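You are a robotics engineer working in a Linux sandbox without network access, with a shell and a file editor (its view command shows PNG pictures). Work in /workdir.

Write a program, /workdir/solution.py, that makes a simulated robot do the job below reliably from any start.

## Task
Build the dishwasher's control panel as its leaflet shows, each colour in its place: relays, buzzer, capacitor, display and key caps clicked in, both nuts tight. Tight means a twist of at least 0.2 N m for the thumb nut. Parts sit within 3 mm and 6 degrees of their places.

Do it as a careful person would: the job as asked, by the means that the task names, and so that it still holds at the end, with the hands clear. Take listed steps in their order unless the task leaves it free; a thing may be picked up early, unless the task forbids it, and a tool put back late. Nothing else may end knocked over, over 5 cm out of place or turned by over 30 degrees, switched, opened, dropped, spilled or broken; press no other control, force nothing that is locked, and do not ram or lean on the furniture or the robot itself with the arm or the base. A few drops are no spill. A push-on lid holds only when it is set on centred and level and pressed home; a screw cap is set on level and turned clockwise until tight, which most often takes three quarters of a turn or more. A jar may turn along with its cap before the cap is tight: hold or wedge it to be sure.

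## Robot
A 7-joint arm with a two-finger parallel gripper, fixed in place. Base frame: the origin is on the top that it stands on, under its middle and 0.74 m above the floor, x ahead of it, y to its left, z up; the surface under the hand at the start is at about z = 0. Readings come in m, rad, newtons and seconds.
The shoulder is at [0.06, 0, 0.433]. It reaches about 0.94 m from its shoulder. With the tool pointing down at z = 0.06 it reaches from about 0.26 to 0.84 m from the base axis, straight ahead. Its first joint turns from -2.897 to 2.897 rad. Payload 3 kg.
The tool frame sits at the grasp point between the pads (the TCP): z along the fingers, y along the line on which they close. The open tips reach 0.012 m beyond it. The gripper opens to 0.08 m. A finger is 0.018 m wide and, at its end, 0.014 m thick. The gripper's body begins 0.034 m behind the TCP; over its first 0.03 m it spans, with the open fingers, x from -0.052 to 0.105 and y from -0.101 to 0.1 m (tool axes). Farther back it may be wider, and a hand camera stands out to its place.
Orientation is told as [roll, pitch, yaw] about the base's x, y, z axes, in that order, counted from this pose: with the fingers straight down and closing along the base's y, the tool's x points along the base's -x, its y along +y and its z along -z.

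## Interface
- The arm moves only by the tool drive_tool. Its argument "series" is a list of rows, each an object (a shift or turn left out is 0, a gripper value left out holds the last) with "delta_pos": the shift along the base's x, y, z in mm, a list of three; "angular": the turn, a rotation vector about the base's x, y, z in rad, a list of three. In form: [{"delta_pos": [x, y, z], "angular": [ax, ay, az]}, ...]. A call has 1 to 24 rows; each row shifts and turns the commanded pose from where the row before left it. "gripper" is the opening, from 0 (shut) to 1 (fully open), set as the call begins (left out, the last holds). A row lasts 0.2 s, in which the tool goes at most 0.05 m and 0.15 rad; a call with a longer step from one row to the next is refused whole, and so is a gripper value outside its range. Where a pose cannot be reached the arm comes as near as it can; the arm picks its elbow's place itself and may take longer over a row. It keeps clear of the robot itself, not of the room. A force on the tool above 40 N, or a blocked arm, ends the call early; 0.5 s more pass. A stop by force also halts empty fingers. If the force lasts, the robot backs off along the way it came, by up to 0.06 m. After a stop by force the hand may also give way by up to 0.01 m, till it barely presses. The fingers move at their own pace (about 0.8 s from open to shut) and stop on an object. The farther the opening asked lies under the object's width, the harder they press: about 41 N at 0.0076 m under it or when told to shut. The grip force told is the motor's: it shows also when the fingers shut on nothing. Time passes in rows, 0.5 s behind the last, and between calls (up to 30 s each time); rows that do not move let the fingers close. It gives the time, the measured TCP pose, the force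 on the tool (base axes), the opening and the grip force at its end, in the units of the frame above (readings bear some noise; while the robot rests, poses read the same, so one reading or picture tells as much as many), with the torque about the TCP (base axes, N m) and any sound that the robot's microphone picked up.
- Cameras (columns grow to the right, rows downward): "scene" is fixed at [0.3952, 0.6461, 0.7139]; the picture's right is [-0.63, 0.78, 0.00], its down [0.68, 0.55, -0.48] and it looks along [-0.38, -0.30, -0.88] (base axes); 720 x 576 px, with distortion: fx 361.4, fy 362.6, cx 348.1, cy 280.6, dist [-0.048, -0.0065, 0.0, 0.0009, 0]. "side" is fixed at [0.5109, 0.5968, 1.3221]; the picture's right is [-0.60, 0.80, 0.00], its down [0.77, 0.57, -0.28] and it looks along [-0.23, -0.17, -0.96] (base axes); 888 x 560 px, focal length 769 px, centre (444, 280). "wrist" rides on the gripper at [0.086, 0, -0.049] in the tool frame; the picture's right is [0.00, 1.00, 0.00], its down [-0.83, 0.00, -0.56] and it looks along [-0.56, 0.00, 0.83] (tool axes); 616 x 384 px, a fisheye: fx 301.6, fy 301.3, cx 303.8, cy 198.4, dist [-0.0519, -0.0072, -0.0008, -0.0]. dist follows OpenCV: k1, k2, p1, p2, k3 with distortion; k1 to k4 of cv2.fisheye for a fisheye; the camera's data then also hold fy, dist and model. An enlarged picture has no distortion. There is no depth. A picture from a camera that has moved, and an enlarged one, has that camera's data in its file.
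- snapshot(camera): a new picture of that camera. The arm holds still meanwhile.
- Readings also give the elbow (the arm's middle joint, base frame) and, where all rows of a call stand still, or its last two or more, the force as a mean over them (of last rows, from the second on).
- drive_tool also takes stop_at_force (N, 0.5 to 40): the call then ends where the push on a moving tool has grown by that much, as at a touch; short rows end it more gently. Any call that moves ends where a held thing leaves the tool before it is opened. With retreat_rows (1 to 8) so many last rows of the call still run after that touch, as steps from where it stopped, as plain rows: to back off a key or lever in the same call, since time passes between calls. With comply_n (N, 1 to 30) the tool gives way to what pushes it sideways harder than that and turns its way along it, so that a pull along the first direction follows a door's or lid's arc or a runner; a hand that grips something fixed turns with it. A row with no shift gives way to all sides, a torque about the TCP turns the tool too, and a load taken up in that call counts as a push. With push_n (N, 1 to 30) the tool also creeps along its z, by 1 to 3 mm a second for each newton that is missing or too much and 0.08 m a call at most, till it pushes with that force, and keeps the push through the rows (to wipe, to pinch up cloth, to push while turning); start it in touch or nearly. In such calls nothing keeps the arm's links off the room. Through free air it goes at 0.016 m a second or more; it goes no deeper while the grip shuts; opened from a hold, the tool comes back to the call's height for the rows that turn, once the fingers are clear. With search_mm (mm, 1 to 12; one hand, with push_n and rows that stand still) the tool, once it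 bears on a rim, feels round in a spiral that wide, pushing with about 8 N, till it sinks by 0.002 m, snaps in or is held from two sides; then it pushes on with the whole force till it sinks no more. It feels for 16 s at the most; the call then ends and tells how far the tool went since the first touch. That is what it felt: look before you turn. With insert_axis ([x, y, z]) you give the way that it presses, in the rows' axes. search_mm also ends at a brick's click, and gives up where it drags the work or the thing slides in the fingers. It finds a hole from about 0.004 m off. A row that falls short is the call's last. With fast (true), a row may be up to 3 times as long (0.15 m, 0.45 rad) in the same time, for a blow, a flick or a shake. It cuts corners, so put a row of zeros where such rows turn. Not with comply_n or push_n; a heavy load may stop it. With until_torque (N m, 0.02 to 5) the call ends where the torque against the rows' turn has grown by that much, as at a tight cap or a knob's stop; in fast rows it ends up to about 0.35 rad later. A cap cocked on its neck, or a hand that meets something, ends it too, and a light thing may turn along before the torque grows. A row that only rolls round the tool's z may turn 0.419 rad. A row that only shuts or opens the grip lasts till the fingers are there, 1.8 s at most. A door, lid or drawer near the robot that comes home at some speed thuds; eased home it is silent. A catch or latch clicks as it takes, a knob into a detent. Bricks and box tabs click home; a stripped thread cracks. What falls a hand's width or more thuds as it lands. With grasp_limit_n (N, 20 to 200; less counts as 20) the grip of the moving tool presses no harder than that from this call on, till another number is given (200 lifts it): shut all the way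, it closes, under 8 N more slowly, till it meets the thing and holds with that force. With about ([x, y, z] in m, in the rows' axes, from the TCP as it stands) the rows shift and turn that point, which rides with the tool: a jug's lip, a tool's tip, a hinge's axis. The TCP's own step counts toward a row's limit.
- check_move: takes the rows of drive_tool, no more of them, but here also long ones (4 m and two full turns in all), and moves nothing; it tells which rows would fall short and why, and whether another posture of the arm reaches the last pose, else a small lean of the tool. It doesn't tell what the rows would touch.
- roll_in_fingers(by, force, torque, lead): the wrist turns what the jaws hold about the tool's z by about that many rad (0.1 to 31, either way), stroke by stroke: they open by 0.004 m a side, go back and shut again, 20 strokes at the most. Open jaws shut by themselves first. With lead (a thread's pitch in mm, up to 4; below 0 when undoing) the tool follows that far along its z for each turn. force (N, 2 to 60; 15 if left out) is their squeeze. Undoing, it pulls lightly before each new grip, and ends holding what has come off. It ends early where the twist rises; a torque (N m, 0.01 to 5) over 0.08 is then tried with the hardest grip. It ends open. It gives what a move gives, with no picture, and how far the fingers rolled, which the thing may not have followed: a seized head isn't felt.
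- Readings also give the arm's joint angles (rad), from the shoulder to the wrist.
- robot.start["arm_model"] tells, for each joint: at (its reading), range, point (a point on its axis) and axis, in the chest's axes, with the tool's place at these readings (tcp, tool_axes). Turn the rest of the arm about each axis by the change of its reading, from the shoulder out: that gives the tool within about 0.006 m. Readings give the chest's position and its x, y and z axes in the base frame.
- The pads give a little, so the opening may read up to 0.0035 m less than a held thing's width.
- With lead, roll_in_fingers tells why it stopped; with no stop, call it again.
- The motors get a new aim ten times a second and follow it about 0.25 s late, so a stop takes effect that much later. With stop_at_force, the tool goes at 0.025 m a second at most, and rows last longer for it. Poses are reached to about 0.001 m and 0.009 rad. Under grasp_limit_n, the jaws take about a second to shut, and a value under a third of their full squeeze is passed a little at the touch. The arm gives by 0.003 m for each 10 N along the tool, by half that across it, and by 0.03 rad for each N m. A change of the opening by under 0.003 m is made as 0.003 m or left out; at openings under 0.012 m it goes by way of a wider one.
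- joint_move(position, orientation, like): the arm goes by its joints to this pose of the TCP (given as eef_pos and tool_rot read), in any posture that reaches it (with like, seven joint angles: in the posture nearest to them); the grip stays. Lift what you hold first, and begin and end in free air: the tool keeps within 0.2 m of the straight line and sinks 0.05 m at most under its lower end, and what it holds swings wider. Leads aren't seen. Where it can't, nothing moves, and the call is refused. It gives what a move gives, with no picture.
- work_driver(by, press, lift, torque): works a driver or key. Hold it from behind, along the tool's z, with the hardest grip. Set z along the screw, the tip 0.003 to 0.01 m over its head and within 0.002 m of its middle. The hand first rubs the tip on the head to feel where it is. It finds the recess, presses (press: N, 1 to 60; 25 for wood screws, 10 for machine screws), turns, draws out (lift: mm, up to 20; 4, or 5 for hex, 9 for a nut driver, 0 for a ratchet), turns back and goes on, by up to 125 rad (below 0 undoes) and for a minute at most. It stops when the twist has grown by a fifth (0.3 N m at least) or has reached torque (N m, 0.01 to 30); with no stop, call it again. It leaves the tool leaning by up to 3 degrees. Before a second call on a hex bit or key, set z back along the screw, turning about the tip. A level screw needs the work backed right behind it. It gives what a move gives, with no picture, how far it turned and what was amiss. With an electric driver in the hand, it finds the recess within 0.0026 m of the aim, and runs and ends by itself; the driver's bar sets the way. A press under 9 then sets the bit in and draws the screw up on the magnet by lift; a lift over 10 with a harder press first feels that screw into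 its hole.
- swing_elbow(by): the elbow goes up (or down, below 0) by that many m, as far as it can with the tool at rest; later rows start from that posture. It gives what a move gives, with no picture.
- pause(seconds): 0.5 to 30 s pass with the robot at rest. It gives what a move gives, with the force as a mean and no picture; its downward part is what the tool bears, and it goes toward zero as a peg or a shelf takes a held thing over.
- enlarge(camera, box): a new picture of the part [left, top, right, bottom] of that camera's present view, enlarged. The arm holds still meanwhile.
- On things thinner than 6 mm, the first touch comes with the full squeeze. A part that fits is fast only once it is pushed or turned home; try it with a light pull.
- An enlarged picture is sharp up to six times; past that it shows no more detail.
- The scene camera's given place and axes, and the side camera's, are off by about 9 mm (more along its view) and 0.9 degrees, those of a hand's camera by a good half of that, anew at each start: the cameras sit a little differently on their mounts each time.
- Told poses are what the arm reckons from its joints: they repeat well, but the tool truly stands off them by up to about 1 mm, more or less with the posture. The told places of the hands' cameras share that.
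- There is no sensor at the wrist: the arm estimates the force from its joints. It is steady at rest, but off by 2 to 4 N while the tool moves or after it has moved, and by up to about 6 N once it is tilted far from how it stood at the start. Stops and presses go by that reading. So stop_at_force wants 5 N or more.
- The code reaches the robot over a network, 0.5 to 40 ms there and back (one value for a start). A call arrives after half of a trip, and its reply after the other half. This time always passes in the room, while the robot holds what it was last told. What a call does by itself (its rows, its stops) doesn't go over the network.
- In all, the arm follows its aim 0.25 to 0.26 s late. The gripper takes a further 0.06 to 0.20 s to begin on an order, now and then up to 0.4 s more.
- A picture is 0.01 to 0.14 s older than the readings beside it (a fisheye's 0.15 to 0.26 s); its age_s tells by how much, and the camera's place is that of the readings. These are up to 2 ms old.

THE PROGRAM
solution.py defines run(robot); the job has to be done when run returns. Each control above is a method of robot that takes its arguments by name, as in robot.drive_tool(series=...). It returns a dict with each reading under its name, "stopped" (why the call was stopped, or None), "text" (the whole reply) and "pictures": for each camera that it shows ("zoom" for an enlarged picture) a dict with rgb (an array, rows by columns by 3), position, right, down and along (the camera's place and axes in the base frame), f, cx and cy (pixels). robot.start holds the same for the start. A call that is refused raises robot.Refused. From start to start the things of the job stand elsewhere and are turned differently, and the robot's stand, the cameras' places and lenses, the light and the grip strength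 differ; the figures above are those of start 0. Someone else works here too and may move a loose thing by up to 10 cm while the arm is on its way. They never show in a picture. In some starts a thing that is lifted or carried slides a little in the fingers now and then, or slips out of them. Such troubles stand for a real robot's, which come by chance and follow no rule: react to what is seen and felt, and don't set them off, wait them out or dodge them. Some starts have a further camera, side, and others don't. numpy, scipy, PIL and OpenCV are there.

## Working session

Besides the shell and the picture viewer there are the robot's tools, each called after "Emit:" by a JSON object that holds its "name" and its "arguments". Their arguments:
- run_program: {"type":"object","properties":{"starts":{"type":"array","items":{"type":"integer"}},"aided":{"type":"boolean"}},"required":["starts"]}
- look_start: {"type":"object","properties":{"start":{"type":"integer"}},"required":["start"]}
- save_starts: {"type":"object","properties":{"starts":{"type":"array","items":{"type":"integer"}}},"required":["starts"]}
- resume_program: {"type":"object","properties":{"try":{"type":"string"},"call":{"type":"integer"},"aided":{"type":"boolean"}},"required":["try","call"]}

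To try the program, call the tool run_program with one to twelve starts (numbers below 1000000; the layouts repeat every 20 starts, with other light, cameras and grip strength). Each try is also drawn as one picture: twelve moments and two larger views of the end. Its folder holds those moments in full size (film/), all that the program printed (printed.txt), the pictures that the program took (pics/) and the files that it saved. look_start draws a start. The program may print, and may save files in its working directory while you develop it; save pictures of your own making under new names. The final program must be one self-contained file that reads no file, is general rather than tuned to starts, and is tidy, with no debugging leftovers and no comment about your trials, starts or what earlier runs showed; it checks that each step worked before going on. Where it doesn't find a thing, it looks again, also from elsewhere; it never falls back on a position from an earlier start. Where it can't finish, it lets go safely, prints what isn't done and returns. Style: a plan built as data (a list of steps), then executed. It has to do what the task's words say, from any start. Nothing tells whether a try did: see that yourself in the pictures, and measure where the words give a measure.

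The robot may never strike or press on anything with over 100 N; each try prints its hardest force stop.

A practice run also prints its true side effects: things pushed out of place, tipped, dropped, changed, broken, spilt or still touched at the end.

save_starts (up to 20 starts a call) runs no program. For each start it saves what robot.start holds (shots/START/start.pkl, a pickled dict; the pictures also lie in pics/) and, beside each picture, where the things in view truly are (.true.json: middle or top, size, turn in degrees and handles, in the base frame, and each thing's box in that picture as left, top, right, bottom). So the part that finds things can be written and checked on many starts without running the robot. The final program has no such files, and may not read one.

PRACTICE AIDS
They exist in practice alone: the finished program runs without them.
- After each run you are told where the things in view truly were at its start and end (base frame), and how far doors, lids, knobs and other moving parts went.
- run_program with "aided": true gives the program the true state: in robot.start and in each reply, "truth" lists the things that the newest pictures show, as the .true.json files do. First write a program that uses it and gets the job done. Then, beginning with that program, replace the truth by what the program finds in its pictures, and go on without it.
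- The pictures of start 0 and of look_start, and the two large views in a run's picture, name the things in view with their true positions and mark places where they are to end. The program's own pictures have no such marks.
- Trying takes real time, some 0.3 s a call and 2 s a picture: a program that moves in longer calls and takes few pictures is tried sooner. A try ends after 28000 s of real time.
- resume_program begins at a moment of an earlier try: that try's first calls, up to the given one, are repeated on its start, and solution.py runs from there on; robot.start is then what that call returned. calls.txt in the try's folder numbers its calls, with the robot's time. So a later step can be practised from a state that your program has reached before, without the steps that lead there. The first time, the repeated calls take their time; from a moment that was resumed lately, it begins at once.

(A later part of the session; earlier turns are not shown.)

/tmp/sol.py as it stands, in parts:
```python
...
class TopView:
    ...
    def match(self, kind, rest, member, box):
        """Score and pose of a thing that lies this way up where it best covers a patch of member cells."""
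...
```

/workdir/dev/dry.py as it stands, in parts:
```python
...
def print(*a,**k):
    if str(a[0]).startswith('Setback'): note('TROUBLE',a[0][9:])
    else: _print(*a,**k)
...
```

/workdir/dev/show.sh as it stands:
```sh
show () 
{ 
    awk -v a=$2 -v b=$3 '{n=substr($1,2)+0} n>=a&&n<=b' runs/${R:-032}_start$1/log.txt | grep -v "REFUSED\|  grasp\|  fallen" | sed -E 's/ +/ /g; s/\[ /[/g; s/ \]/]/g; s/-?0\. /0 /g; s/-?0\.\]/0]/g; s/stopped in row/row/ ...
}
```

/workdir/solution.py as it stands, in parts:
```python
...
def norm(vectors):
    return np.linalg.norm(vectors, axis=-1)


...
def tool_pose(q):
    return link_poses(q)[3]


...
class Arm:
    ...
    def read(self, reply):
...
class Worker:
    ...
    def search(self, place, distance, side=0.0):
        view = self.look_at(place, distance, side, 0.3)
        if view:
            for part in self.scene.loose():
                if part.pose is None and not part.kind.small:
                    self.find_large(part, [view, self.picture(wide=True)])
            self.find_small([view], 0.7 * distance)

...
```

Emit:
{"name": "run_program", "arguments": {"starts": [108,107,103,106,104,102], "aided": true}}

```text
start 108: the program ran to its end; ended at 2803 s after 1629 calls; force stops 4, the hardest at 42 N; side effects: none; picture: runs/035_start108/film.png
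truly, at the start (base frame, m): circuit board middle [0.274, 0.129, 0.012], turned -11.0 degrees; panel fascia middle [-0.137, -0.333, 0.021], turned -146.0 degrees; black relay middle [0.385, -0.173, 0.011], turned 128.0 degrees; blue relay middle [0.438, -0.042, 0.011], turned -81.0 degrees; orange relay middle [0.485, 0.046, 0.011], turned -171.0 degrees; display module middle [0.259, -0.241, 0.012], turned 37.0 degrees; round buzzer middle [0.329, -0.184, 0.008], turned 178.0 degrees; brown capacitor middle [0.407, -0.078, 0.007], turned -168.0 degrees; red key cap middle [-0.051, -0.515, 0.008], turned 168.0 degrees; white key cap middle [0.179, -0.308, 0.008], turned -160.0 degrees; yellow key cap middle [0.034, -0.383, 0.008], turned -133.0 degrees; purple key cap middle [0.24, -0.355, 0.008], turned -152.0 degrees; green key cap middle [0.115, -0.508, 0.008], turned -108.0 degrees; thumb nut middle [0.19, -0.573, 0.008], turned 1.0 degrees; thumb nut middle [0.129, -0.346, 0.008], turned 60.0 degrees; panel leaflet middle [0.404, -0.404, 0.133], turned -135.0 degrees
truly, at the end (base frame, m): circuit board middle [0.171, -0.172, 0.03], turned -135.0 degrees; panel fascia middle [0.171, -0.172, 0.045], turned -135.0 degrees; black relay middle [0.253, -0.121, 0.031], turned 45.0 degrees; blue relay middle [0.231, -0.142, 0.031], turned -135.0 degrees; orange relay middle [0.21, -0.163, 0.031], turned -136.0 degrees; display module middle [0.206, -0.105, 0.033], turned -135.0 degrees; red key cap middle [0.171, -0.14, 0.047], turned 45.0 degrees; white key cap middle [0.149, -0.162, 0.047], turned 44.0 degrees; yellow key cap middle [0.128, -0.183, 0.047], turned -134.0 degrees; purple key cap middle [0.107, -0.204, 0.047], turned 46.0 degrees; green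 key cap middle [0.086, -0.225, 0.047], turned -135.0 degrees; thumb nut middle [0.101, -0.268, 0.057], turned -144.0 degrees; thumb nut middle [0.252, -0.086, 0.058], turned -44.0 degrees; panel leaflet middle [0.404, -0.404, 0.133], turned -135.0 degrees
Setback: the circuit board does not go into its place.
Setback: the capacitor slipped out of the fingers.
Setback: the fascia does not go into its place.
Setback: the fascia slipped out of the fingers.
Setback: the left nut is not screwed down.
Setback: the red key cap does not click in this way round.
Setback: the white key cap does not click in this way round.
Setback: the hand met something on its way to the white key cap.
Setback: the white key cap does not click in this way round.
Setback: the white key cap slipped out of the fingers.
Setback: the white key cap does not click in this way round.
Setback: the white key cap slipped out of the fingers.
Setback: the hand met something on its way to the white key cap.
Setback: the hand met something on its way to the white key cap.
Setback: the white key cap slipped out of the fingers.
Setback: the hand met something on its way to the white key cap.
Setback: the yellow key cap does not click in this way round.
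Setback: the purple key cap does not go into its place.
The control panel is built.

start 107: the program ran to its end; ended at 2194 s after 1351 calls; force stops 0; side effects: none; picture: runs/035_start107/film.png
truly, at the start (base frame, m): circuit board middle [0.221, 0.162, 0.012], turned 108.0 degrees; panel fascia middle [0.133, -0.518, 0.021], turned -103.0 degrees; black relay middle [0.398, -0.122, 0.011], turned 25.0 degrees; blue relay middle [0.363, -0.238, 0.011], turned 146.0 degrees; orange relay middle [0.526, 0.1, 0.011], turned -92.0 degrees; display module middle [0.394, 0.096, 0.012], turned -65.0 degrees; round buzzer middle [0.355, -0.18, 0.008], turned -150.0 degrees; red key cap middle [0.376, -0.393, 0.008], turned 17.0 degrees; white key cap middle [0.451, -0.605, 0.008], turned 172.0 degrees; yellow key cap middle [0.255, -0.388, 0.008], turned 123.0 degrees; purple key cap middle [0.306, -0.611, 0.008], turned 103.0 degrees; green key cap middle [0.348, -0.345, 0.008], turned -117.0 degrees; thumb nut middle [0.336, -0.468, 0.008], turned -2.0 degrees; thumb nut middle [0.49, -0.521, 0.008], turned 117.0 degrees; panel leaflet middle [0.548, -0.199, 0.133], turned -90.0 degrees
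truly, at the end (base frame, m): circuit board middle [0.243, -0.199, 0.03], turned -90.0 degrees; panel fascia middle [0.243, -0.199, 0.045], turned -90.0 degrees; black relay middle [0.264, -0.105, 0.031], turned 90.0 degrees; blue relay middle [0.264, -0.135, 0.031], turned -90.0 degrees; display module middle [0.22, -0.127, 0.033], turned -90.0 degrees; round buzzer middle [0.264, -0.245, 0.029], turned 122.0 degrees; red key cap middle [0.22, -0.177, 0.047], turned 90.0 degrees; white key cap middle [0.22, -0.207, 0.047], turned 90.0 degrees; yellow key cap middle [0.22, -0.237, 0.047], turned 90.0 degrees; purple key cap middle [0.22, -0.267, 0.047], turned 88.0 degrees; green key cap middle [0.22, -0.297, 0.047], turned 90.0 degrees; thumb nut middle [0.239, -0.082, 0.058], turned -5.0 degrees; thumb nut middle [0.261, -0.318, 0.057], turned 16.0 degrees; panel leaflet middle [0.553, -0.21, 0.133], turned -91.0 degrees
Setback: the capacitor slipped out of the fingers.
Setback: the red key cap does not click in this way round.
Setback: the yellow key cap does not click in this way round.
Setback: the purple key cap does not click in this way round.
Setback: the green key cap does not click in this way round.
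Setback: the green key cap slipped out of the fingers.
Setback: the green key cap slipped out of the fingers.
Setback: the green key cap slipped out of the fingers.
Setback: the green key cap does not click in this way round.
The control panel is built.

start 103: the program ran to its end; ended at 1800 s after 1051 calls; force stops 0; side effects: none; picture: runs/035_start103/film.png
truly, at the start (base frame, m): circuit board middle [0.276, 0.069, 0.012], turned 156.0 degrees; panel fascia middle [-0.125, -0.333, 0.021], turned -158.0 degrees; black relay middle [0.538, -0.115, 0.011], turned -130.0 degrees; blue relay middle [0.474, 0.068, 0.011], turned -71.0 degrees; orange relay middle [0.531, -0.045, 0.011], turned -5.0 degrees; display module middle [0.301, -0.243, 0.012], turned -91.0 degrees; round buzzer middle [0.554, 0.017, 0.008], turned -166.0 degrees; brown capacitor middle [0.417, -0.021, 0.007], turned -125.0 degrees; red key cap middle [0.321, -0.172, 0.008], turned 44.0 degrees; white key cap middle [0.16, -0.38, 0.008], turned 76.0 degrees; yellow key cap middle [0.091, -0.454, 0.008], turned 144.0 degrees; purple key cap middle [0.092, -0.365, 0.008], turned 179.0 degrees; green key cap middle [0.053, -0.544, 0.008], turned -15.0 degrees; thumb nut middle [0.247, -0.281, 0.008], turned -71.0 degrees; thumb nut middle [-0.047, -0.476, 0.008], turned -99.0 degrees; panel leaflet middle [0.404, -0.404, 0.133], turned -135.0 degrees
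truly, at the end (base frame, m): circuit board middle [0.171, -0.172, 0.03], turned -135.0 degrees; panel fascia middle [0.172, -0.172, 0.045], turned -135.0 degrees; black relay middle [0.253, -0.121, 0.031], turned 44.0 degrees; orange relay middle [0.21, -0.163, 0.031], turned 45.0 degrees; display module middle [0.206, -0.105, 0.033], turned -136.0 degrees; red key cap middle [0.171, -0.14, 0.047], turned 46.0 degrees; white key cap middle [0.149, -0.161, 0.047], turned -134.0 degrees; yellow key cap middle [0.128, -0.183, 0.047], turned -133.0 degrees; purple key cap middle [0.107, -0.204, 0.047], turned -135.0 degrees; green key cap middle [0.086, -0.225, 0.047], turned 43.0 degrees; thumb nut middle [0.252, -0.086, 0.058], turned 153.0 degrees; thumb nut middle [0.101, -0.268, 0.057], turned 113.0 degrees; panel leaflet middle [0.404, -0.404, 0.133], turned -135.0 degrees
Setback: the white key cap does not click in this way round.
Setback: the yellow key cap does not click in this way round.
Setback: the purple key cap does not click in this way round.
The control panel is built.

start 106: the program ran to its end; ended at 1874 s after 1075 calls; force stops 1, the hardest at 40 N; side effects: none; picture: runs/035_start106/film.png
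truly, at the start (base frame, m): circuit board middle [0.046, 0.674, 0.012], turned 23.0 degrees; panel fascia middle [0.247, -0.007, 0.021], turned -74.0 degrees; black relay middle [0.495, 0.604, 0.011], turned 3.0 degrees; blue relay middle [0.36, 0.617, 0.011], turned -7.0 degrees; orange relay middle [0.213, 0.559, 0.011], turned 166.0 degrees; display module middle [0.068, 0.435, 0.012], turned 134.0 degrees; round buzzer middle [0.471, 0.695, 0.008], turned -62.0 degrees; brown capacitor middle [0.419, 0.557, 0.007], turned 174.0 degrees; red key cap middle [0.327, 0.369, 0.008], turned 29.0 degrees; white key cap middle [0.449, -0.023, 0.008], turned 45.0 degrees; yellow key cap middle [0.349, 0.228, 0.008], turned 32.0 degrees; purple key cap middle [0.435, 0.117, 0.008], turned 96.0 degrees; green key cap middle [0.374, 0.362, 0.008], turned 6.0 degrees; thumb nut middle [0.411, 0.184, 0.008], turned -168.0 degrees; thumb nut middle [0.363, 0.445, 0.008], turned -124.0 degrees
truly, at the end (base frame, m): circuit board middle [0.243, 0.35, 0.03], turned -90.0 degrees; panel fascia middle [0.244, 0.35, 0.045], turned -90.0 degrees; blue relay middle [0.264, 0.414, 0.031], turned 90.0 degrees; orange relay middle [0.264, 0.384, 0.031], turned 90.0 degrees; display module middle [0.22, 0.422, 0.033], turned -90.0 degrees; round buzzer middle [0.264, 0.304, 0.029], turned 163.0 degrees; brown capacitor middle [0.264, 0.267, 0.031], turned -107.0 degrees; red key cap middle [0.22, 0.372, 0.047], turned 90.0 degrees; white key cap middle [0.22, 0.342, 0.047], turned 90.0 degrees; yellow key cap middle [0.22, 0.312, 0.047], turned 90.0 degrees; purple key cap middle [0.22, 0.282, 0.047], turned -88.0 degrees; green key cap middle [0.22, 0.252, 0.047], turned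 -92.0 degrees; thumb nut middle [0.261, 0.232, 0.057], turned 94.0 degrees; thumb nut middle [0.239, 0.468, 0.058], turned 148.0 degrees; panel leaflet middle [0.574, 0.348, 0.133], turned -89.0 degrees
Setback: the red key cap does not click in this way round.
Setback: the hand met something on its way to the white key cap.
Setback: the white key cap does not click in this way round.
Setback: the purple key cap does not click in this way round.
The control panel is built.

start 104: the program ran to its end; ended at 1854 s after 1072 calls; force stops 2, the hardest at 50 N; side effects: none; picture: runs/035_start104/film.png
truly, at the start (base frame, m): circuit board middle [0.078, 0.613, 0.012], turned -28.0 degrees; panel fascia middle [0.194, 0.029, 0.021], turned -97.0 degrees; black relay middle [0.441, 0.351, 0.011], turned 100.0 degrees; blue relay middle [0.503, 0.608, 0.011], turned 99.0 degrees; orange relay middle [0.388, 0.363, 0.011], turned 106.0 degrees; display module middle [0.359, 0.68, 0.012], turned 110.0 degrees; round buzzer middle [0.358, 0.474, 0.008], turned -43.0 degrees; brown capacitor middle [0.337, 0.342, 0.007], turned 74.0 degrees; red key cap middle [0.42, 0.218, 0.008], turned 62.0 degrees; white key cap middle [0.392, 0.168, 0.008], turned 14.0 degrees; yellow key cap middle [0.367, 0.528, 0.008], turned -177.0 degrees; purple key cap middle [0.392, 0.064, 0.008], turned -177.0 degrees; green key cap middle [0.367, 0.285, 0.008], turned -63.0 degrees; thumb nut middle [0.322, 0.1, 0.008], turned 82.0 degrees; thumb nut middle [0.366, -0.009, 0.008], turned 52.0 degrees; panel leaflet middle [0.572, 0.35, 0.133], turned -90.0 degrees
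truly, at the end (base frame, m): circuit board middle [0.243, 0.351, 0.03], turned -90.0 degrees; panel fascia middle [0.244, 0.351, 0.045], turned -90.0 degrees; black relay middle [0.264, 0.445, 0.031], turned -90.0 degrees; blue relay middle [0.264, 0.415, 0.031], turned -90.0 degrees; orange relay middle [0.264, 0.385, 0.031], turned 90.0 degrees; display module middle [0.22, 0.423, 0.033], turned -90.0 degrees; round buzzer middle [0.264, 0.305, 0.029], turned 153.0 degrees; brown capacitor middle [0.264, 0.268, 0.031], turned -49.0 degrees; red key cap middle [0.22, 0.373, 0.047], turned -90.0 degrees; white key cap middle [0.22, 0.343, 0.047], turned -90.0 degrees; yellow key cap middle [0.22, 0.313, 0.047], turned 90.0 degrees; purple key cap middle [0.22, 0.283, 0.047], turned -91.0 degrees; green key cap middle [0.22, 0.253, 0.047], turned -91.0 degrees; thumb nut middle [0.239, 0.468, 0.058], turned -13.0 degrees; thumb nut middle [0.261, 0.232, 0.057], turned -51.0 degrees; panel leaflet middle [0.572, 0.35, 0.133], turned -90.0 degrees
Setback: the red key cap does not click in this way round.
Setback: the white key cap does not click in this way round.
Setback: the green key cap does not click in this way round.
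The control panel is built.

start 102: the program ran to its end; ended at 3061 s after 1642 calls; force stops 0; side effects: capacitor on the floor; picture: runs/035_start102/film.png
truly, at the start (base frame, m): circuit board middle [0.282, 0.623, 0.012], turned -101.0 degrees; panel fascia middle [0.218, -0.089, 0.021], turned -84.0 degrees; black relay middle [0.081, 0.359, 0.011], turned -66.0 degrees; blue relay middle [0.206, 0.454, 0.011], turned -39.0 degrees; orange relay middle [0.401, 0.697, 0.011], turned -67.0 degrees; display module middle [0.434, 0.226, 0.012], turned -68.0 degrees; round buzzer middle [0.461, 0.647, 0.008], turned -163.0 degrees; brown capacitor middle [0.458, 0.51, 0.007], turned 53.0 degrees; red key cap middle [0.347, 0.004, 0.008], turned -167.0 degrees; white key cap middle [0.346, -0.084, 0.008], turned -129.0 degrees; yellow key cap middle [0.369, 0.447, 0.008], turned 97.0 degrees; purple key cap middle [0.369, 0.199, 0.008], turned -137.0 degrees; green key cap middle [0.366, 0.148, 0.008], turned -98.0 degrees; thumb nut middle [0.423, -0.027, 0.008], turned -109.0 degrees; thumb nut middle [0.42, 0.04, 0.008], turned 168.0 degrees; panel leaflet middle [0.572, 0.25, 0.133], turned -90.0 degrees
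truly, at the end (base frame, m): circuit board middle [0.242, 0.249, 0.03], turned -90.0 degrees; panel fascia middle [0.218, -0.089, 0.021], turned -84.0 degrees; black relay middle [0.263, 0.343, 0.031], turned 90.0 degrees; blue relay middle [0.263, 0.313, 0.031], turned -90.0 degrees; orange relay middle [0.263, 0.283, 0.031], turned 90.0 degrees; display module middle [0.434, 0.226, 0.012], turned -68.0 degrees; round buzzer middle [0.263, 0.203, 0.029], turned 20.0 degrees; brown capacitor middle [0.059, 0.02, -0.733], turned -90.0 degrees; red key cap middle [0.347, 0.004, 0.008], turned -167.0 degrees; white key cap middle [0.346, -0.084, 0.008], turned -129.0 degrees; yellow key cap middle [0.369, 0.447, 0.008], turned 97.0 degrees; purple key cap middle [0.369, 0.199, 0.008], turned -137.0 degrees; green key cap middle [0.366, 0.148, 0.008], turned -98.0 degrees; thumb nut middle [0.423, -0.027, 0.008], turned -109.0 degrees; thumb nut middle [0.42, 0.04, 0.008], turned 168.0 degrees; panel leaflet middle [0.572, 0.25, 0.133], turned -90.0 degrees
Setback: the circuit board slipped out of the fingers.
Setback: the capacitor slipped out of the fingers.
Setback: the capacitor was not found.
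Setback: the capacitor was not found.
Setback: the capacitor was not found.
Setback: the capacitor was not found.
Setback: the capacitor was not found.
Setback: the capacitor was not found.
Setback: the capacitor was not found.
Setback: the capacitor was not found.
Setback: the capacitor was not found.
Setback: the capacitor was not found.
Setback: the capacitor was not found.
Setback: the capacitor was not found.
Setback: the capacitor was not found.
Setback: the capacitor was not found.
Setback: the capacitor was not found.
Setback: the capacitor was not found.
Setback: the capacitor was not found.
Setback: the capacitor was not found.
Setback: the capacitor was not found.
Setback: the capacitor was not found.
Setback: the capacitor was not found.
Setback: the capacitor was not found.
Setback: the capacitor was not found.
Not mounted: capacitor, display, fascia, left nut, right nut, red key cap, white key cap, yellow key cap, purple key cap, green key cap
```

```bash
cd /workdir; . dev/show.sh; n=$(grep -n "capacitor slipped" runs/035_start102/log.txt | head -1 | cut -d: -f1); sed -n "$((n-14)),$((n+6))p" runs/035_start102/log.txt | grep -v "  grasp" | sed -E 's/ +/ /g' | cut -c1-210; echo; grep -h "STOP" runs/035_start*/log.txt | grep -v "left the tool" | cut -c1-200
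```

```text
c155 grip buzzer 0.0205 0.02195 [-0.2 0.5 -0. ]mm [ 0.1 -0.1 -0. ]deg
c157 REFUSED 1 [0.805, 0.672, 0.019, 1.841, -0.929, 0.375, -1.848] [0.584, 0.044, 0.028, 2.737, -1.87, -0.151, -2.62]
c163 #16 in hand buzzer 0.7891 [-2. -0.3 -0.7]mm [0. 0. 0.]deg
c165 lower buzzer 0.003 [0.1 0.5 4.8]mm [ 0.3 -0.1 0. ]deg [0.6 0.3 8.1]
c166 feel it sank and bears again, or is held from t [1.2 1.3 0.5]
c167 lower buzzer 0.003 [-0.4 -1.3 1.7]mm [-0.5 -0.5 0. ]deg [ 1.3 1.7 -2. ]
c167 down [-0.4 -1.3 1.7]mm [-0.5 -0.5 0. ]deg True
c169 clicked buzzer True 
c177 #17 refit capacitor 0.8763 [-1. -0.7 0.4]mm [ 0. -0. 0.8]deg
c181 grip capacitor 0.0201 0.021 [0.1 0.5 0.4]mm [-0.2 -0. -0. ]deg
c183 STOP joint_move the held thing left the tool; the commanded pose is now the measured one [ 0.9 -0.2 -0.4]
c183 TROUBLE Setback: the capacitor slipped out of the fingers. 301s
c184 HEARD joint_move thud, thud
c185 HEARD pause thud, thud, thud, thud
c197 fallen seat 0 0 [-2. 1. -0.8]mm [-0. -0.1 0. ]deg
c197 #18 ledge capacitor 1 [262.8 167.4 30.2]
c216 #19 sight left nut 0.8319 [424.9 37.8 7.3] [ 0. -0. -1.]
c216 #20 sight right nut 0.7959 [428. -30.8 7.3] [-0. -0. -1.]

c128  STOP drive_tool stopped in row 20: the force on the tool passed its limit at 50 N (the readings are from after the stop); the commanded pose is now the meas [-0.6 -0.2  6.2]
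c720  STOP drive_tool stopped in row 13: the force on the tool passed its limit at 40 N (the readings are from after the stop); the commanded pose is now the meas [1.6 0.  2.3]
c111  STOP drive_tool stopped in row 20: the force on the tool passed its limit at 40 N (the readings are from after the stop); the commanded pose is now the meas [0.4 1.8 0.1]
c144  STOP drive_tool stopped in row 11: the force on the tool passed its limit at 42 N (the readings are from after the stop); the commanded pose is now the meas [ 0.8 -0.7  2.2]
c335  STOP drive_tool stopped in row 3: the force on the tool passed its limit at 40 N (the readings are from after the stop); the commanded pose is now the measu [-1.  -0.3 -1.4]
c377  STOP drive_tool stopped in row 10: the force on the tool passed its limit at 41 N (the readings are from after the stop); the commanded pose is now the meas [0.2 0.8 1. ]
c1303  STOP drive_tool stopped in row 11: the force on the tool passed its limit at 40 N (the readings are from after the stop); the commanded pose is now the meas [ 0.   0.  -1.7]
```

```bash
cd /workdir; export OMP_NUM_THREADS=1 OPENBLAS_NUM_THREADS=1; cat > dev/t39.py <<'EOF'
exec(open('/workdir/solution.py').read())
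import sys,glob,pickle,re,ast
np.set_printoptions(precision=0,suppress=True,linewidth=200)
for r in sys.argv[1:]:
    try: L=open(r+'/log.txt').read().split('\n'); M={m[0]:m for m in map(ast.literal_eval,open(r+'/moves.txt'))}
    except Exception: continue
    T={int(l.split()[0]):float(l.split()[1]) for l in open(r+'/calls.txt')}
    for i,l in enumerate(L):
        m=re.match(r'c(\d+) +TROUBLE (?:Setback: )?the (.*) slipped out of the fingers(?! \(test)',l)
        if not m: continue
        c=int(m.group(1)); g=max(int(re.match(r'c(\d+)',x).group(1)) for x in L[:i] if re.match(r'c\d+ +grip ',x))
        k=max(k for k in M if k<=c and (M[k][1]=='joint_move' or norm(np.array(M[k][2])-M[k][3])>.003))
        a,b=tool_pose(np.array(M[k][2]))[:3,3],tool_pose(np.array(M[k][3]))[:3,3]
        nxt=[x for x in L[i:i+60] if re.search(r'(sight|ledge) '+m.group(2),x) and 'None' not in x]
        f=re.search(r'\[([^\]]*)\]',nxt[0]) if nxt else None
        p=np.array(f.group(1).split(),float) if f else None
        print(r[5:],m.group(2)[:14].ljust(14),'calls after grip',c-g,'%.1fs'%(T[c]-T[g]),M[k][1][:5],'%.1fs'%(T[k]-T[k-1]),a*1000,b*1000,'found',p,None if p is None else round(norm(p[:2]-b[:2]*1000)))
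EOF
python3 dev/t39.py runs/03[0-5]_start*
```

```text
032_start43 white key cap  calls after grip 1 0.9s drive 0.9s [ 151. -162.   70.] [ 151. -162.   73.] found [ 152. -161.   48.] 1
032_start43 white key cap  calls after grip 1 1.6s drive 1.6s [ 152. -160.   71.] [ 153. -161.   95.] found [ 151. -162.   49.] 3
032_start43 white key cap  calls after grip 1 1.0s drive 1.0s [ 151. -163.   70.] [ 150. -161.   83.] found [ 152. -162.   48.] 1
032_start43 white key cap  calls after grip 1 1.0s drive 1.0s [ 151. -161.   70.] [ 151. -161.   73.] found [ 152. -161.   48.] 1
032_start43 white key cap  calls after grip 1 1.3s drive 1.3s [ 152. -160.   71.] [ 152. -160.   90.] found [ 152. -161.   48.] 1
032_start43 white key cap  calls after grip 1 1.1s drive 1.1s [ 151. -164.   70.] [ 151. -162.   85.] found [ 152. -162.   49.] 0
032_start43 white key cap  calls after grip 1 1.0s drive 1.0s [ 151. -162.   71.] [ 152. -162.   83.] found [ 152. -161.   48.] 1
032_start43 white key cap  calls after grip 1 1.2s drive 1.2s [ 151. -161.   71.] [ 151. -162.   86.] found [ 151. -161.   48.] 1
032_start43 white key cap  calls after grip 1 0.9s drive 0.9s [ 150. -163.   71.] [ 150. -163.   81.] found [ 151. -161.   47.] 2
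032_start43 white key cap  calls after grip 1 1.1s drive 1.1s [ 151. -161.   71.] [ 151. -162.   75.] found [ 150. -160.   47.] 1
032_start43 white key cap  calls after grip 1 1.1s drive 1.1s [ 152. -160.   70.] [ 151. -161.   85.] found [ 150. -161.   48.] 1
032_start43 white key cap  calls after grip 1 1.0s drive 1.0s [ 150. -162.   70.] [ 150. -161.   81.] found [ 150. -162.   48.] 1
032_start43 white key cap  calls after grip 1 1.0s drive 1.0s [ 150. -161.   70.] [ 151. -162.   84.] found None None
032_start45 circuit board  calls after grip 2 3.2s joint 1.1s [ 62. 516.  56.] [ 81. 511.  65.] found None None
032_start45 green key cap  calls after grip 5 8.7s joint 1.3s [ 71. 411. 173.] [ 61. 450.  71.] found [220. 151.  44.] 338
032_start45 green key cap  calls after grip 1 1.5s drive 1.5s [221. 153.  70.] [219. 152.  95.] found [220. 152.  47.] 1
032_start45 green key cap  calls after grip 24 68.1s joint 2.4s [186. 334. 120.] [116. 406.  85.] found [134. 292.  10.] 115
032_start54 yellow key cap calls after grip 2 4.8s joint 2.7s [  85. -409.   56.] [ 109. -386.   82.] found [  28. -435.   14.] 95
032_start55 circuit board  calls after grip 1 1.7s drive 1.7s [151. 361.  22.] [151. 362.  49.] found None None
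032_start55 circuit board  calls after grip 2 3.7s joint 1.6s [152. 363.  55.] [153. 395. 159.] found None None
032_start55 capacitor      calls after grip 2 4.2s joint 2.1s [364. 383.  53.] [423. 379.  81.] found [486. 403.  11.] 67
032_start55 fascia         calls after grip 1 1.5s drive 1.5s [ 172. -219.   41.] [ 172. -219.   67.] found None None
032_start55 red key cap    calls after grip 3 6.6s joint 1.7s [ 300. -263.   83.] [ 325. -284.  100.] found [ 330. -441.    8.] 157
033_start42 purple key cap calls after grip 2 3.2s joint 1.3s [ 63. 451.  69.] [ 71. 523. 117.] found [ 56. 513.   8.] 18
033_start48 fascia         calls after grip 2 3.7s joint 1.8s [-128. -346.   78.] [-117. -358.  181.] found None None
033_start50 orange relay   calls after grip 2 3.4s joint 1.3s [  69. -156.   56.] [  84. -256.   90.] found [  99. -202.   10.] 56
033_start50 orange relay   calls after grip 2 4.3s joint 2.2s [  52. -377.   54.] [ 182. -377.   98.] found [ 115. -408.   10.] 74
033_start50 left nut       calls after grip 2 3.9s joint 1.8s [ 254. -702.   55.] [ 299. -653.   91.] found [ 287. -672.    7.] 22
033_start50 left nut       calls after grip 2 3.6s joint 1.5s [ 281. -668.   55.] [ 312. -588.  121.] found [ 278. -565.    7.] 41
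033_start50 left nut       calls after grip 11 21.3s drive 6.4s [ 235. -179.   81.] [ 231. -176.   75.] found [ 288. -237.   60.] 83
033_start50 red key cap    calls after grip 2 4.0s joint 1.9s [ 220. -276.  105.] [ 248. -271.  181.] found [ 221. -277.   47.] 27
033_start50 white key cap  calls after grip 2 4.1s joint 2.0s [ 342. -485.   53.] [ 275. -503.   62.] found [ 271. -503.    8.] 4
033_start53 circuit board  calls after grip 1 2.0s drive 2.0s [416.  98.  22.] [416.  99.  57.] found None None
033_start58 capacitor      calls after grip 2 4.3s joint 2.2s [ 594. -121.   53.] [ 597. -116.   53.] found [ 530. -125.    7.] 67
033_start58 fascia         calls after grip 1 2.0s drive 2.0s [ -84. -309.   41.] [ -84. -309.   76.] found None None
033_start58 purple key cap calls after grip 23 49.7s joint 2.8s [ 109. -239.  200.] [  79. -316.  156.] found [ 109. -205.   46.] 114
033_start63 capacitor      calls after grip 3 5.9s joint 2.2s [569.  53. 136.] [ 504. -144.  103.] found [ 552. -234.    7.] 102
033_start63 red key cap    calls after grip 3 6.3s joint 2.8s [ 360. -184.  171.] [ 393. -100.  112.] found [ 276. -183.    8.] 143
033_start63 red key cap    calls after grip 3 5.9s joint 1.4s [ 331. -193.   56.] [ 350. -187.   56.] found [ 328. -218.   10.] 38
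033_start63 white key cap  calls after grip 1 1.7s drive 1.7s [ -51. -364.   19.] [ -52. -363.   48.] found [ -51. -364.   14.] 1
033_start63 white key cap  calls after grip 2 3.5s joint 1.3s [ -52. -372.   71.] [  -5. -397.   88.] found [ -10. -454.   10.] 57
035_start102 circuit board  calls after grip 2 2.8s joint 0.7s [298. 615.  56.] [299. 615.  56.] found None None
035_start102 capacitor      calls after grip 2 3.4s joint 1.3s [459. 509.  52.] [299. 543.  50.] found [263. 167.  30.] 378
035_start107 capacitor      calls after grip 5 8.9s joint 1.6s [ 398. -204.  169.] [ 303. -278.  166.] found [ 318. -397.    7.] 120
035_start107 green key cap  calls after grip 4 9.1s joint 1.9s [ 227. -501.   92.] [ 240. -518.  115.] found [ 371. -473.    8.] 138
035_start107 green key cap  calls after grip 4 7.2s joint 1.4s [ 247. -490.  145.] [ 227. -467.  156.] found [ 224. -297.   56.] 170
035_start107 green key cap  calls after grip 4 8.3s joint 2.4s [ 120. -594.   90.] [ 104. -598.  143.] found [  76. -553.   10.] 52
035_start108 capacitor      calls after grip 3 7.1s joint 2.1s [ 389. -142.   84.] [ 327. -188.  102.] found [ 129. -244.   22.] 206
035_start108 fascia         calls after grip 2 3.9s joint 2.0s [452.  -0.  80.] [472. -88. 116.] found None None
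035_start108 white key cap  calls after grip 1 1.7s drive 1.7s [440. -41.  19.] [440. -41.  49.] found [442. -45.  14.] 4
035_start108 white key cap  calls after grip 9 13.3s drive 3.3s [442. -39.  53.] [443. -39.  39.] found [444. -31.   8.] 8
035_start108 white key cap  calls after grip 1 1.9s drive 1.9s [439. -26.  18.] [439. -25.  53.] found [443. -26.   8.] 4
```

```bash
cd /workdir; export OMP_NUM_THREADS=1 OPENBLAS_NUM_THREADS=1; cat > dev/t40.py <<'EOF'
exec(open('/workdir/solution.py').read())
import sys,glob,pickle,re,ast
np.set_printoptions(precision=2,suppress=True,linewidth=200)
rows=[]
for r in sys.argv[1:]:
    M=list(map(ast.literal_eval,open(r+'/moves.txt'))); T={int(l.split()[0]):float(l.split()[1]) for l in open(r+'/calls.txt')}
    for a,b in zip(M,M[1:]):
        if a[1]==b[1]=='joint_move' and b[0]==a[0]+1:
            Q=np.linspace(b[2],b[3],12); P=tool_pose(Q)[:,:3,3]
            rows.append((abs(Q[0]-Q[-1]).max(),norm(np.diff(P,axis=0)).sum(),T[b[0]]-T[a[0]],abs(np.array(b[3])-b[4]).max()))
R=np.array(rows); print(len(R))
for lo,hi in zip([0,.03,.06,.1,.15,.2,.3,.5,.8,1.2],[.03,.06,.1,.15,.2,.3,.5,.8,1.2,3]):
    s=R[(R[:,0]>=lo)&(R[:,0]<hi)]
    if len(s): print(lo,hi,len(s),'path',np.percentile(s[:,1],[10,50,90]),'dur',np.percentile(s[:,2],[10,50,90]),'speed',np.percentile(s[:,1]/(s[:,2]-.5),[10,50,90]),'dev',np.percentile(s[:,3],[50,90,100]))
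EOF
python3 dev/t40.py runs/03[35]_start*; . dev/show.sh; R=035 show 104 120 130; R=035 show 104 712 722;  R=035 show 108 136 146; R=035 show 108 325 380; R=035 show 108 1295 1305
```

```text
3504
0 0.03 1 path [0. 0. 0.] dur [0.8 0.8 0.8] speed [0.02 0.02 0.02] dev [0.02 0.02 0.02]
0.03 0.06 5 path [0.01 0.01 0.02] dur [0.74 0.8  0.8 ] speed [0.04 0.05 0.05] dev [0.03 0.04 0.04]
0.06 0.1 8 path [0.01 0.02 0.03] dur [0.8 0.8 0.9] speed [0.05 0.07 0.08] dev [0.02 0.07 0.14]
0.1 0.15 6 path [0.01 0.02 0.02] dur [0.9 0.9 0.9] speed [0.04 0.04 0.04] dev [0.03 0.03 0.03]
0.15 0.2 32 path [0.05 0.07 0.1 ] dur [0.9  1.   1.19] speed [0.06 0.14 0.26] dev [0.03 0.06 0.33]
0.2 0.3 246 path [0.07 0.1  0.12] dur [1.  1.1 1.2] speed [0.11 0.17 0.21] dev [0.02 0.06 0.14]
0.3 0.5 462 path [0.05 0.11 0.16] dur [1.11 1.4  1.5 ] speed [0.05 0.13 0.19] dev [0.03 0.09 0.94]
0.5 0.8 1015 path [0.04 0.1  0.19] dur [1.5 1.7 2. ] speed [0.04 0.08 0.15] dev [0.03 0.08 0.61]
0.8 1.2 1170 path [0.03 0.1  0.19] dur [1.8 2.  2.3] speed [0.02 0.06 0.12] dev [0.03 0.07 0.61]
1.2 3 559 path [0.01 0.07 0.17] dur [2.4 2.6 2.9] speed [0.01 0.03 0.08] dev [0.03 0.07 0.31]
c120 lower blue relay 0.003 [-0.4 0.3 2.3]mm [-0.2 0.1 0.3]deg [0.1 -0.1 1.]
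c121 feel it sank and bears again, or is held from t [-0.3 1.2 2.1]
c121 down [0.4 -1. 1.2]mm [0.7 0.3 0.6]deg False
c128 STOP drive_tool row 20: F passed its limit at 50 N (the readings are from after the stop); the commanded pose is now the meas [-0.6 -0.2 6.2]
c128 press row 20: F passed its limit at [0.6 0.8 0.1]mm [-0.2 0 -0.1]deg [-0.6 -0.2 6.2]
c129 clicked blue relay True 
c712 lower red key cap 0.008 [0.4 0.3 7.2]mm [0.1 -0.1 -0.2]deg [-1.4 -0.2 2.]
c712 down [0.4 0.3 7.2]mm [0.1 -0.1 -0.2]deg False
c720 STOP drive_tool row 13: F passed its limit at 40 N (the readings are from after the stop); the commanded pose is now the meas [1.6 0 2.3]
c720 press row 13: F passed its limit at [0.5 0.7 -0.1]mm [-0.2 0 -0.1]deg [1.6 0 2.3]
c721 clicked red key cap True 
c144 STOP drive_tool row 11: F passed its limit at 42 N (the readings are from after the stop); the commanded pose is now the meas [0.8 -0.7 2.2]
c144 press row 11: F passed its limit at [0.8 0.7 0.5]mm [0.1 0.1 0.1]deg [0.8 -0.7 2.2]
c145 clicked blue relay True 
c332 #28 in hand capacitor 0.7487 [0 -1.4 -0.1]mm [0 0 0]deg
c334 lower capacitor 0.003 row 14: t [-0.4 -0.2 7.4]mm [-0.1 -0.1 0.1]deg [-0.5 0.2 -1.]
c335 STOP drive_tool row 3: F passed its limit at 40 N (the readings are from after the stop); the commanded pose is now the measu [-1. -0.3 -1.4]
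c335 feel F passed its limit at [-1. -0.3 -1.4]
c336 lower capacitor 0.003 [-1.9 1.1 1.4]mm [0 0 0.1]deg [-0.9 0.5 -0.9]
c337 feel it sank and bears again, or is held from t [1. 0.8 1.6]
c337 down [-0.7 2.4 1.5]mm [-0.6 -0.4 -0.1]deg False
c347 press row 20: F changed by as much [0.2 -0.4 0.3]mm [0.2 0 0]deg [1.1 1.5 11.9]
c348 clicked capacitor True 
c353 #29 refit display 0.992 [0.5 -2.3 0.5]mm [0 0 -0.2]deg
c357 grip display 0.0493 0.05 [0.4 0.1 -0.1]mm [-0.2 0 0.2]deg
c364 #30 in hand display 0.6228 [1. -0.4 0.1]mm [0 0 0]deg
c366 lower display 0 row 14: t [-0.1 0 4.4]mm [-0.2 -0.2 -0.2]deg [2.4 0.1 -0.6]
c367 feel it sank and bears again, or is held from t [0.8 0.1 3.2]
c368 lower display 0 [-3.7 2.4 -0.4]mm [0.1 0.1 -0.1]deg [0.5 0.5 4.4]
c369 feel it sank and bears again, or is held from t [-1.3 1.2 0.7]
c369 down [-2.8 0.5 -0.4]mm [0.6 0.7 -0.1]deg False
c377 STOP drive_tool row 10: F passed its limit at 41 N (the readings are from after the stop); the commanded pose is now the meas [0.2 0.8 1.]
c377 press row 10: F passed its limit at [-0.1 -0.1 0.6]mm [0.2 0.2 0]deg [0.2 0.8 1.]
c378 clicked display True 
c1303 STOP drive_tool row 11: F passed its limit at 40 N (the readings are from after the stop); the commanded pose is now the meas [0 0 -1.7]
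c1303 press row 11: F passed its limit at [-0.2 0.1 0.8]mm [-0.3 -0.1 -0.1]deg [0 0 -1.7]
c1304 clicked white key cap True 
```

```bash
cd /workdir; python3 - <<'EOF'
L=[l.split() for l in open('runs/034_start108/calls.txt')]
out='';t=0
for n,T,_,k in L:
    n=int(n);T=float(T)
    if k=='enlarge': out+='E\n%d '%(n+1)
    elif k=='drive_tool': out+='d%.1f '%(T-t)
    else: out+=k[0]
    t=T
print('\n'.join(l for l in out.split('\n') if l.split()[0].isdigit() and int(l.split()[0])>640 and l.count('d')>0))
EOF
```

```text
644 d1.6 d0.8 d2.9 d0.9 d2.1 jjjjcpE
656 d4.8 d0.9 d1.9 d1.4 jjjcpE
666 d1.7 d0.7 d3.0 d1.1 d2.1 jjjcpE
677 d1.0 d3.1 d4.9 d0.9 d0.9 d1.5 d1.1 jjcd2.3 d2.5 d1.5 d1.8 jjjjcpE
698 d2.4 d0.7 d3.0 d0.9 d2.1 jjjcpE
709 d4.8 d0.9 d1.9 d1.7 jjjcpE
719 d1.8 d0.7 d2.9 d0.9 d2.1 jjjjjcpE
732 d1.1 d3.0 d17.1 d0.7 d0.7 d1.3 d5.9 d1.1 d1.4 d1.6 d1.1 jjjjcd2.3 d5.4 d1.9 d2.4 jjjjjcd0.7 d0.8 d2.9 d0.9 d2.1 jjjjjcpE
771 d5.2 d0.9 d1.7 d1.5 jjjcpE
781 d1.8 d0.7 d2.9 d1.1 d2.1 jjjjpE
795 d7.2 jcpE
800 d3.8 d2.3 d0.8 d5.3 d1.8 jpE
808 d5.7 jjjjjjcpE
818 d3.6 d1.8 d0.7 d5.3 d2.0 jjjpE
828 d2.9 jjjcpE
835 d1.9 d0.7 d2.9 d1.1 d2.2 jcpE
844 d4.6 d0.9 d1.7 d2.0 jjjjcpE
855 d2.0 d0.7 d2.9 d0.9 d2.1 jjjjcpE
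867 d4.8 d0.9 d2.0 d1.6 jjjjcpE
878 d1.7 d0.7 d3.0 d0.9 d2.1 jjjjjjjcpE
893 d1.1 d3.1 d10.4 d1.1 d0.9 d1.6 d0.9 jjjjcd2.3 d5.4 d1.9 d2.4 jjjjjcd0.7 d0.7 d2.9 d1.0 d2.1 jjjjjcpE
928 d5.4 d0.9 d1.7 d1.6 jcpE
936 d1.9 d0.7 d2.9 d0.9 d2.1 jjjjjjpE
949 d2.5 jjcpE
959 d2.3 jjcpE
965 d2.1 jcpE
970 d2.0 d0.7 d2.9 d1.2 d2.1 jjjjcpE
982 d4.9 d1.2 d1.9 d1.6 jjcpE
991 d1.8 d0.7 d2.9 d0.9 d2.2 jjjcpE
1002 d1.1 d3.0 d11.4 d0.7 d0.9 d1.5 d1.2 jjjjcd2.3 d5.3 d1.9 d2.6 jjjjcd0.7 d0.7 d3.0 d0.9 d2.1 jjjjcpE
1035 d5.2 d1.4 d1.8 d1.6 jjjcpE
1045 d1.9 d0.7 d2.9 d1.1 d2.1 jjjcpE
1056 d4.7 d0.9 d1.7 d1.8 jjjjcpE
1067 d1.9 d0.7 d2.9 d0.9 d2.2 jjjjjjcpE
1081 d4.9 d1.1 d1.9 d1.3 jjjcpE
1091 d1.8 d0.7 d2.9 d1.1 d2.2 jjjjjcpE
1104 d1.1 d2.9 d4.5 d0.9 d0.9 d1.5 d1.2 jjjjcd2.4 d5.3 d1.9 d1.7 jjjcpE
1126 d1.7 d0.8 d2.9 d0.9 d2.1 jjjcpE
1137 d4.8 d1.0 d1.9 d1.2 jjjcpE
1147 d2.1 d0.7 d2.9 d1.1 d2.0 jjjjjcpE
1160 d1.0 d3.0 d11.0 d0.9 d0.7 d1.5 d10.5 d0.9 d0.7 d1.6 d1.3 jjjjjcpE
1179 d4.4 d1.5 d1.7 d1.2 jcpE
1187 d1.5 d0.7 d2.9 d0.9 d2.1 jjjjpE
1198 d2.8 jjjcpE
1205 d1.8 d0.8 d2.9 d0.9 d2.1 jjjjcpE
1217 d5.0 d0.9 d1.7 d1.4 jjcpE
1226 d1.8 d0.7 d2.9 d1.1 d2.1 jjjcpE
1237 d1.0 d3.0 d4.9 d0.9 d0.9 d1.6 d0.9 jjcd2.3 d4.5 d1.5 d2.4 jjjcd0.7 d0.7 d2.9 d1.1 d2.1 jjjcpE
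1266 d4.9 d1.3 d1.9 d1.5 jjjjcpE
1277 d1.9 d0.7 d2.9 d0.9 d2.1 jjjcpE
1288 d4.8 d1.4 d2.0 d1.2 jjjcpE
1298 d1.9 d0.8 d2.9 d0.9 d2.1 jjjjcpE
1310 d4.6 d1.1 d1.7 d1.4 jjcpE
1319 d1.8 d0.7 d2.9 d0.9 d2.2 jjjjcpE
1331 d1.1 d3.0 d4.6 d0.7 d1.4 d1.6 d1.1 jjjjcd2.3 d4.2 d1.5 d2.8 jjjcpE
1353 d1.8 d0.7 d2.9 d1.1 d2.2 jcpE
1362 d5.5 d1.0 d1.7 d1.8 jjjcpE
1372 d1.8 d0.8 d2.9 d0.9 d2.1 jjjcpE
1383 d4.9 d1.4 d2.0 d0.9 jjjcpE
1393 d2.0 d0.7 d2.9 d1.1 d2.0 jjjjjcpE
1406 d1.0 d3.0 d4.7 d1.1 d10.7 d0.9 d0.8 d1.4 d1.3 jjjjjcpE
1423 d5.3 d1.5 d1.7 d1.4 jjcpE
1432 d1.8 d0.7 d3.0 d0.9 d2.1 jjjjjpE
1461 d3.2 jjcpE
1467 d2.4 d0.9 d2.9 d0.9 d2.1 jjjcpE
1478 d4.7 d0.9 d1.7 d0.9 jjjcpE
1488 d1.9 d0.7 d3.0 d1.1 d2.1 jjjjcpE
1500 d1.1 d3.1 d10.3 d0.9 d0.7 d1.4 d10.4 d1.0 d0.7 d1.5 d1.3 jjjjjcpE
1519 d4.9 d0.9 d1.9 d1.6 jcpE
1527 d1.8 d0.7 d2.9 d1.1 d2.2 jjjjjcpE
1540 d1.1 d3.2 d9.1 d0.9 d0.7 d1.6 d8.3 d0.9 d0.7 d1.9 d1.9 d1.5 d1.1 jjjjjjjcd2.4 d4.4 d1.5 d1.9 jjjjjcpE
1573 d1.8 d0.7 d2.9 d0.9 d2.1 jjjjcpE
1585 d4.7 d1.1 d1.7 d0.9 jjjcpE
1595 d1.8 d0.7 d2.9 d1.0 d2.1 jjjjjcpE
1608 d1.1 d3.1 d3.5 d0.9 d0.9 d1.6 d0.9 jjcd2.3 d4.6 d1.6 jjjpE
```

```bash
cd /workdir; cat > solution.py <<'EOF'
def run(robot):
    print(robot.start['text'][:700])
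EOF
python3 - <<'EOF'
L=[l.split() for l in open('/workdir/runs/034_start108/calls.txt')]
out='';t=0
for n,T,_,k in L:
    n=int(n);T=float(T)
    if k=='enlarge': out+='E\n%d '%(n+1)
    elif k=='drive_tool': out+='d%.1f '%(T-t)
    else: out+=k[0]
    t=T
print('\n'.join(l[:200] for l in out.split('\n') if l.split()[0].isdigit() and int(l.split()[0])<=640 and l.count('d')>0))
EOF
```

```text
26 d17.3 jjjjcpE
34 d1.5 d0.8 d2.9 d0.9 d2.1 jjjjcpE
46 d1.1 d1.4 d0.7 d2.0 d6.6 d0.7 d0.9 d2.5 pE
56 d1.7 jjcpE
62 d2.4 d0.7 d2.9 d1.1 d2.1 jjcpE
72 d1.1 d3.5 d1.6 d1.4 d1.8 d1.2 jjjcpE
84 d2.4 d0.7 d2.9 d1.1 d2.1 jjjjcpE
96 d1.1 d3.5 d2.1 d1.5 d1.7 d2.7 jjjjcpE
109 d1.9 d0.7 d2.9 d0.9 d2.1 jjcpE
119 d1.1 d3.7 d2.5 d0.9 d1.5 d2.1 jjjcpE
131 d2.4 d0.7 d2.9 d0.9 d2.2 jjjjjcpE
144 d1.2 d3.5 d6.0 d0.9 d1.4 d1.6 d1.5 jjjjcpE
158 d2.1 jjcpE
164 d1.5 d0.8 d2.9 d1.1 d2.1 jjcpE
174 d4.7 d0.9 d1.7 d1.7 jjcpE
183 d1.3 d0.8 d2.9 d1.1 d2.1 jjjjcpE
195 d4.6 d1.4 d1.7 d1.7 jjjcpE
205 d1.8 jjcpE
211 d2.1 jjjjcpE
219 d2.0 jjjjcpE
227 d2.0 jjcpE
233 d1.8 d0.7 d2.9 d1.1 d2.1 jjjjcpE
245 d1.0 d3.6 d2.6 d1.1 d6.2 d1.1 d1.3 jjjcpE
258 d4.8 d0.9 d1.7 d1.7 jjjcpE
268 d1.8 d0.8 d2.9 d0.9 d2.1 jjjjjcpE
281 d1.0 d3.3 d4.2 d0.7 d1.4 d1.5 d1.6 jjjjcpE
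295 d2.4 d0.7 d2.9 d1.5 d2.1 jjjjjcpE
308 d1.1 d3.5 d1.9 d1.1 d4.6 d0.7 d1.1 d1.5 d1.2 jjjcpE
323 d1.5 d0.7 d3.0 d1.1 d2.1 jjjjjcpE
336 d1.0 d4.1 d1.3 d1.5 d7.7 d1.0 d0.9 d2.3 pE
346 d1.8 jjjcpE
353 d3.3 d0.7 d2.9 d0.9 d2.1 jjjcpE
364 d1.1 d2.1 d3.9 d1.1 d1.4 d1.1 d1.4 jjjjjcd3.1 d0.9 d7.1 d1.9 d4.9 d0.9 d7.5 d1.9 d4.7 d1.1 d6.8 d1.3 d4.7 d1.1 d6.3 d1.4 d4.7 d0.9 d4.7 d1.9 d4.7 d0.9 d4.7 d1.4 d4.7 d0.9 d5.5 d1.3 d4.8 d1.1 d8.3 
453 d1.3 jjjjjcpE
462 d2.1 d0.7 d2.9 d0.9 d2.1 jjjjcpE
474 d1.0 d2.0 d3.8 d1.0 d0.9 d1.1 d1.4 jjcd3.1 d1.0 d2.2 d0.9 d1.3 d1.0 d6.3 d1.3 d4.7 d1.1 d5.2 d1.3 d4.7 d1.1 d6.3 d1.4 d4.7 d0.9 d6.7 d1.4 d4.7 d0.9 d4.7 d1.3 d4.8 d1.1 d4.7 d1.3 d4.7 d1.0 d7.9 d1.
564 d1.7 jjjjcpE
572 d1.7 d0.7 d2.9 d0.9 d2.2 jjjcpE
583 d4.5 d1.0 d1.7 d1.3 jjjcpE
593 d1.7 d0.8 d2.9 d0.9 d2.1 jjjjcpE
605 d1.0 d2.9 d4.8 d0.9 d1.4 d1.5 d1.2 jjcd2.3 d5.3 d1.9 d1.7 jcd1.3 d0.7 d2.9 d1.1 d2.1 jjjjcpE
633 d4.6 d1.2 d1.7 d1.8 jjjjcpE
```

Emit:
{"name": "resume_program", "arguments": {"try": "034_start108", "call": 640}}

```text
start 108: the program ran to its end; ended at 1152 s after 0 calls; force stops 1, the hardest at 58 N; side effects: none; picture: runs/036_start108/film.png
truly, at the start (base frame, m): circuit board middle [0.274, 0.129, 0.012], turned -11.0 degrees; panel fascia middle [-0.137, -0.333, 0.021], turned -146.0 degrees; black relay middle [0.385, -0.173, 0.011], turned 128.0 degrees; blue relay middle [0.438, -0.042, 0.011], turned -81.0 degrees; orange relay middle [0.485, 0.046, 0.011], turned -171.0 degrees; display module middle [0.259, -0.241, 0.012], turned 37.0 degrees; round buzzer middle [0.329, -0.184, 0.008], turned 178.0 degrees; brown capacitor middle [0.407, -0.078, 0.007], turned -168.0 degrees; red key cap middle [-0.051, -0.515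, 0.008], turned 168.0 degrees; white key cap middle [0.179, -0.308, 0.008], turned -160.0 degrees; yellow key cap middle [0.034, -0.383, 0.008], turned -133.0 degrees; purple key cap middle [0.24, -0.355, 0.008], turned -152.0 degrees; green key cap middle [0.115, -0.508, 0.008], turned -108.0 degrees; thumb nut middle [0.19, -0.573, 0.008], turned 1.0 degrees; thumb nut middle [0.129, -0.346, 0.008], turned 60.0 degrees; panel leaflet middle [0.404, -0.404, 0.133], turned -135.0 degrees
truly, at the end (base frame, m): circuit board middle [0.171, -0.172, 0.03], turned -135.0 degrees; panel fascia middle [0.172, -0.173, 0.045], turned -135.0 degrees; black relay middle [0.253, -0.12, 0.031], turned -135.0 degrees; blue relay middle [0.231, -0.141, 0.031], turned 45.0 degrees; orange relay middle [0.21, -0.162, 0.031], turned -135.0 degrees; display module middle [0.206, -0.104, 0.033], turned -135.0 degrees; red key cap middle [0.442, -0.044, 0.008], turned 45.0 degrees; white key cap middle [0.179, -0.308, 0.008], turned -160.0 degrees; yellow key cap middle [0.034, -0.383, 0.008], turned -133.0 degrees; purple key cap middle [0.24, -0.355, 0.008], turned -152.0 degrees; green key cap middle [0.115, -0.508, 0.008], turned -108.0 degrees; thumb nut middle [0.101, -0.268, 0.057], turned -141.0 degrees; thumb nut middle [0.252, -0.086, 0.058], turned -68.0 degrees; panel leaflet middle [0.404, -0.404, 0.133], turned -135.0 degrees
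time_s: 1151.9
eef_pos: [0.4469, -0.0493, 0.0536]
tool_rot: [0.003, -0.351, 2.362]
ft_force: [-0.5, 1.3, 0.9]
wrist_torque: [-0.17, -0.17, 0.13]
finger_gap: 0.0279
grasp_force: 0.0
joint angles: [-0.211, 0.592, 0.056, 2.435, 0.403, 0.436, -2.916]
elbow: [0.2999, -0.047, 0.649]
chest position: [0.0, 0.0001, 0.4329]
chest axes: [[1.0, 0.0, 0.0], [0.0, 1.0, 0.0], [0.0, 0.0, 1.0]]
stops so far: 1, the hardest at 58 N
```

```bash
cd /workdir; cat > solution.py <<'EOF'
def run(robot):
    print(robot.start['text'][-400:])
EOF
```

```text
(no output)
```

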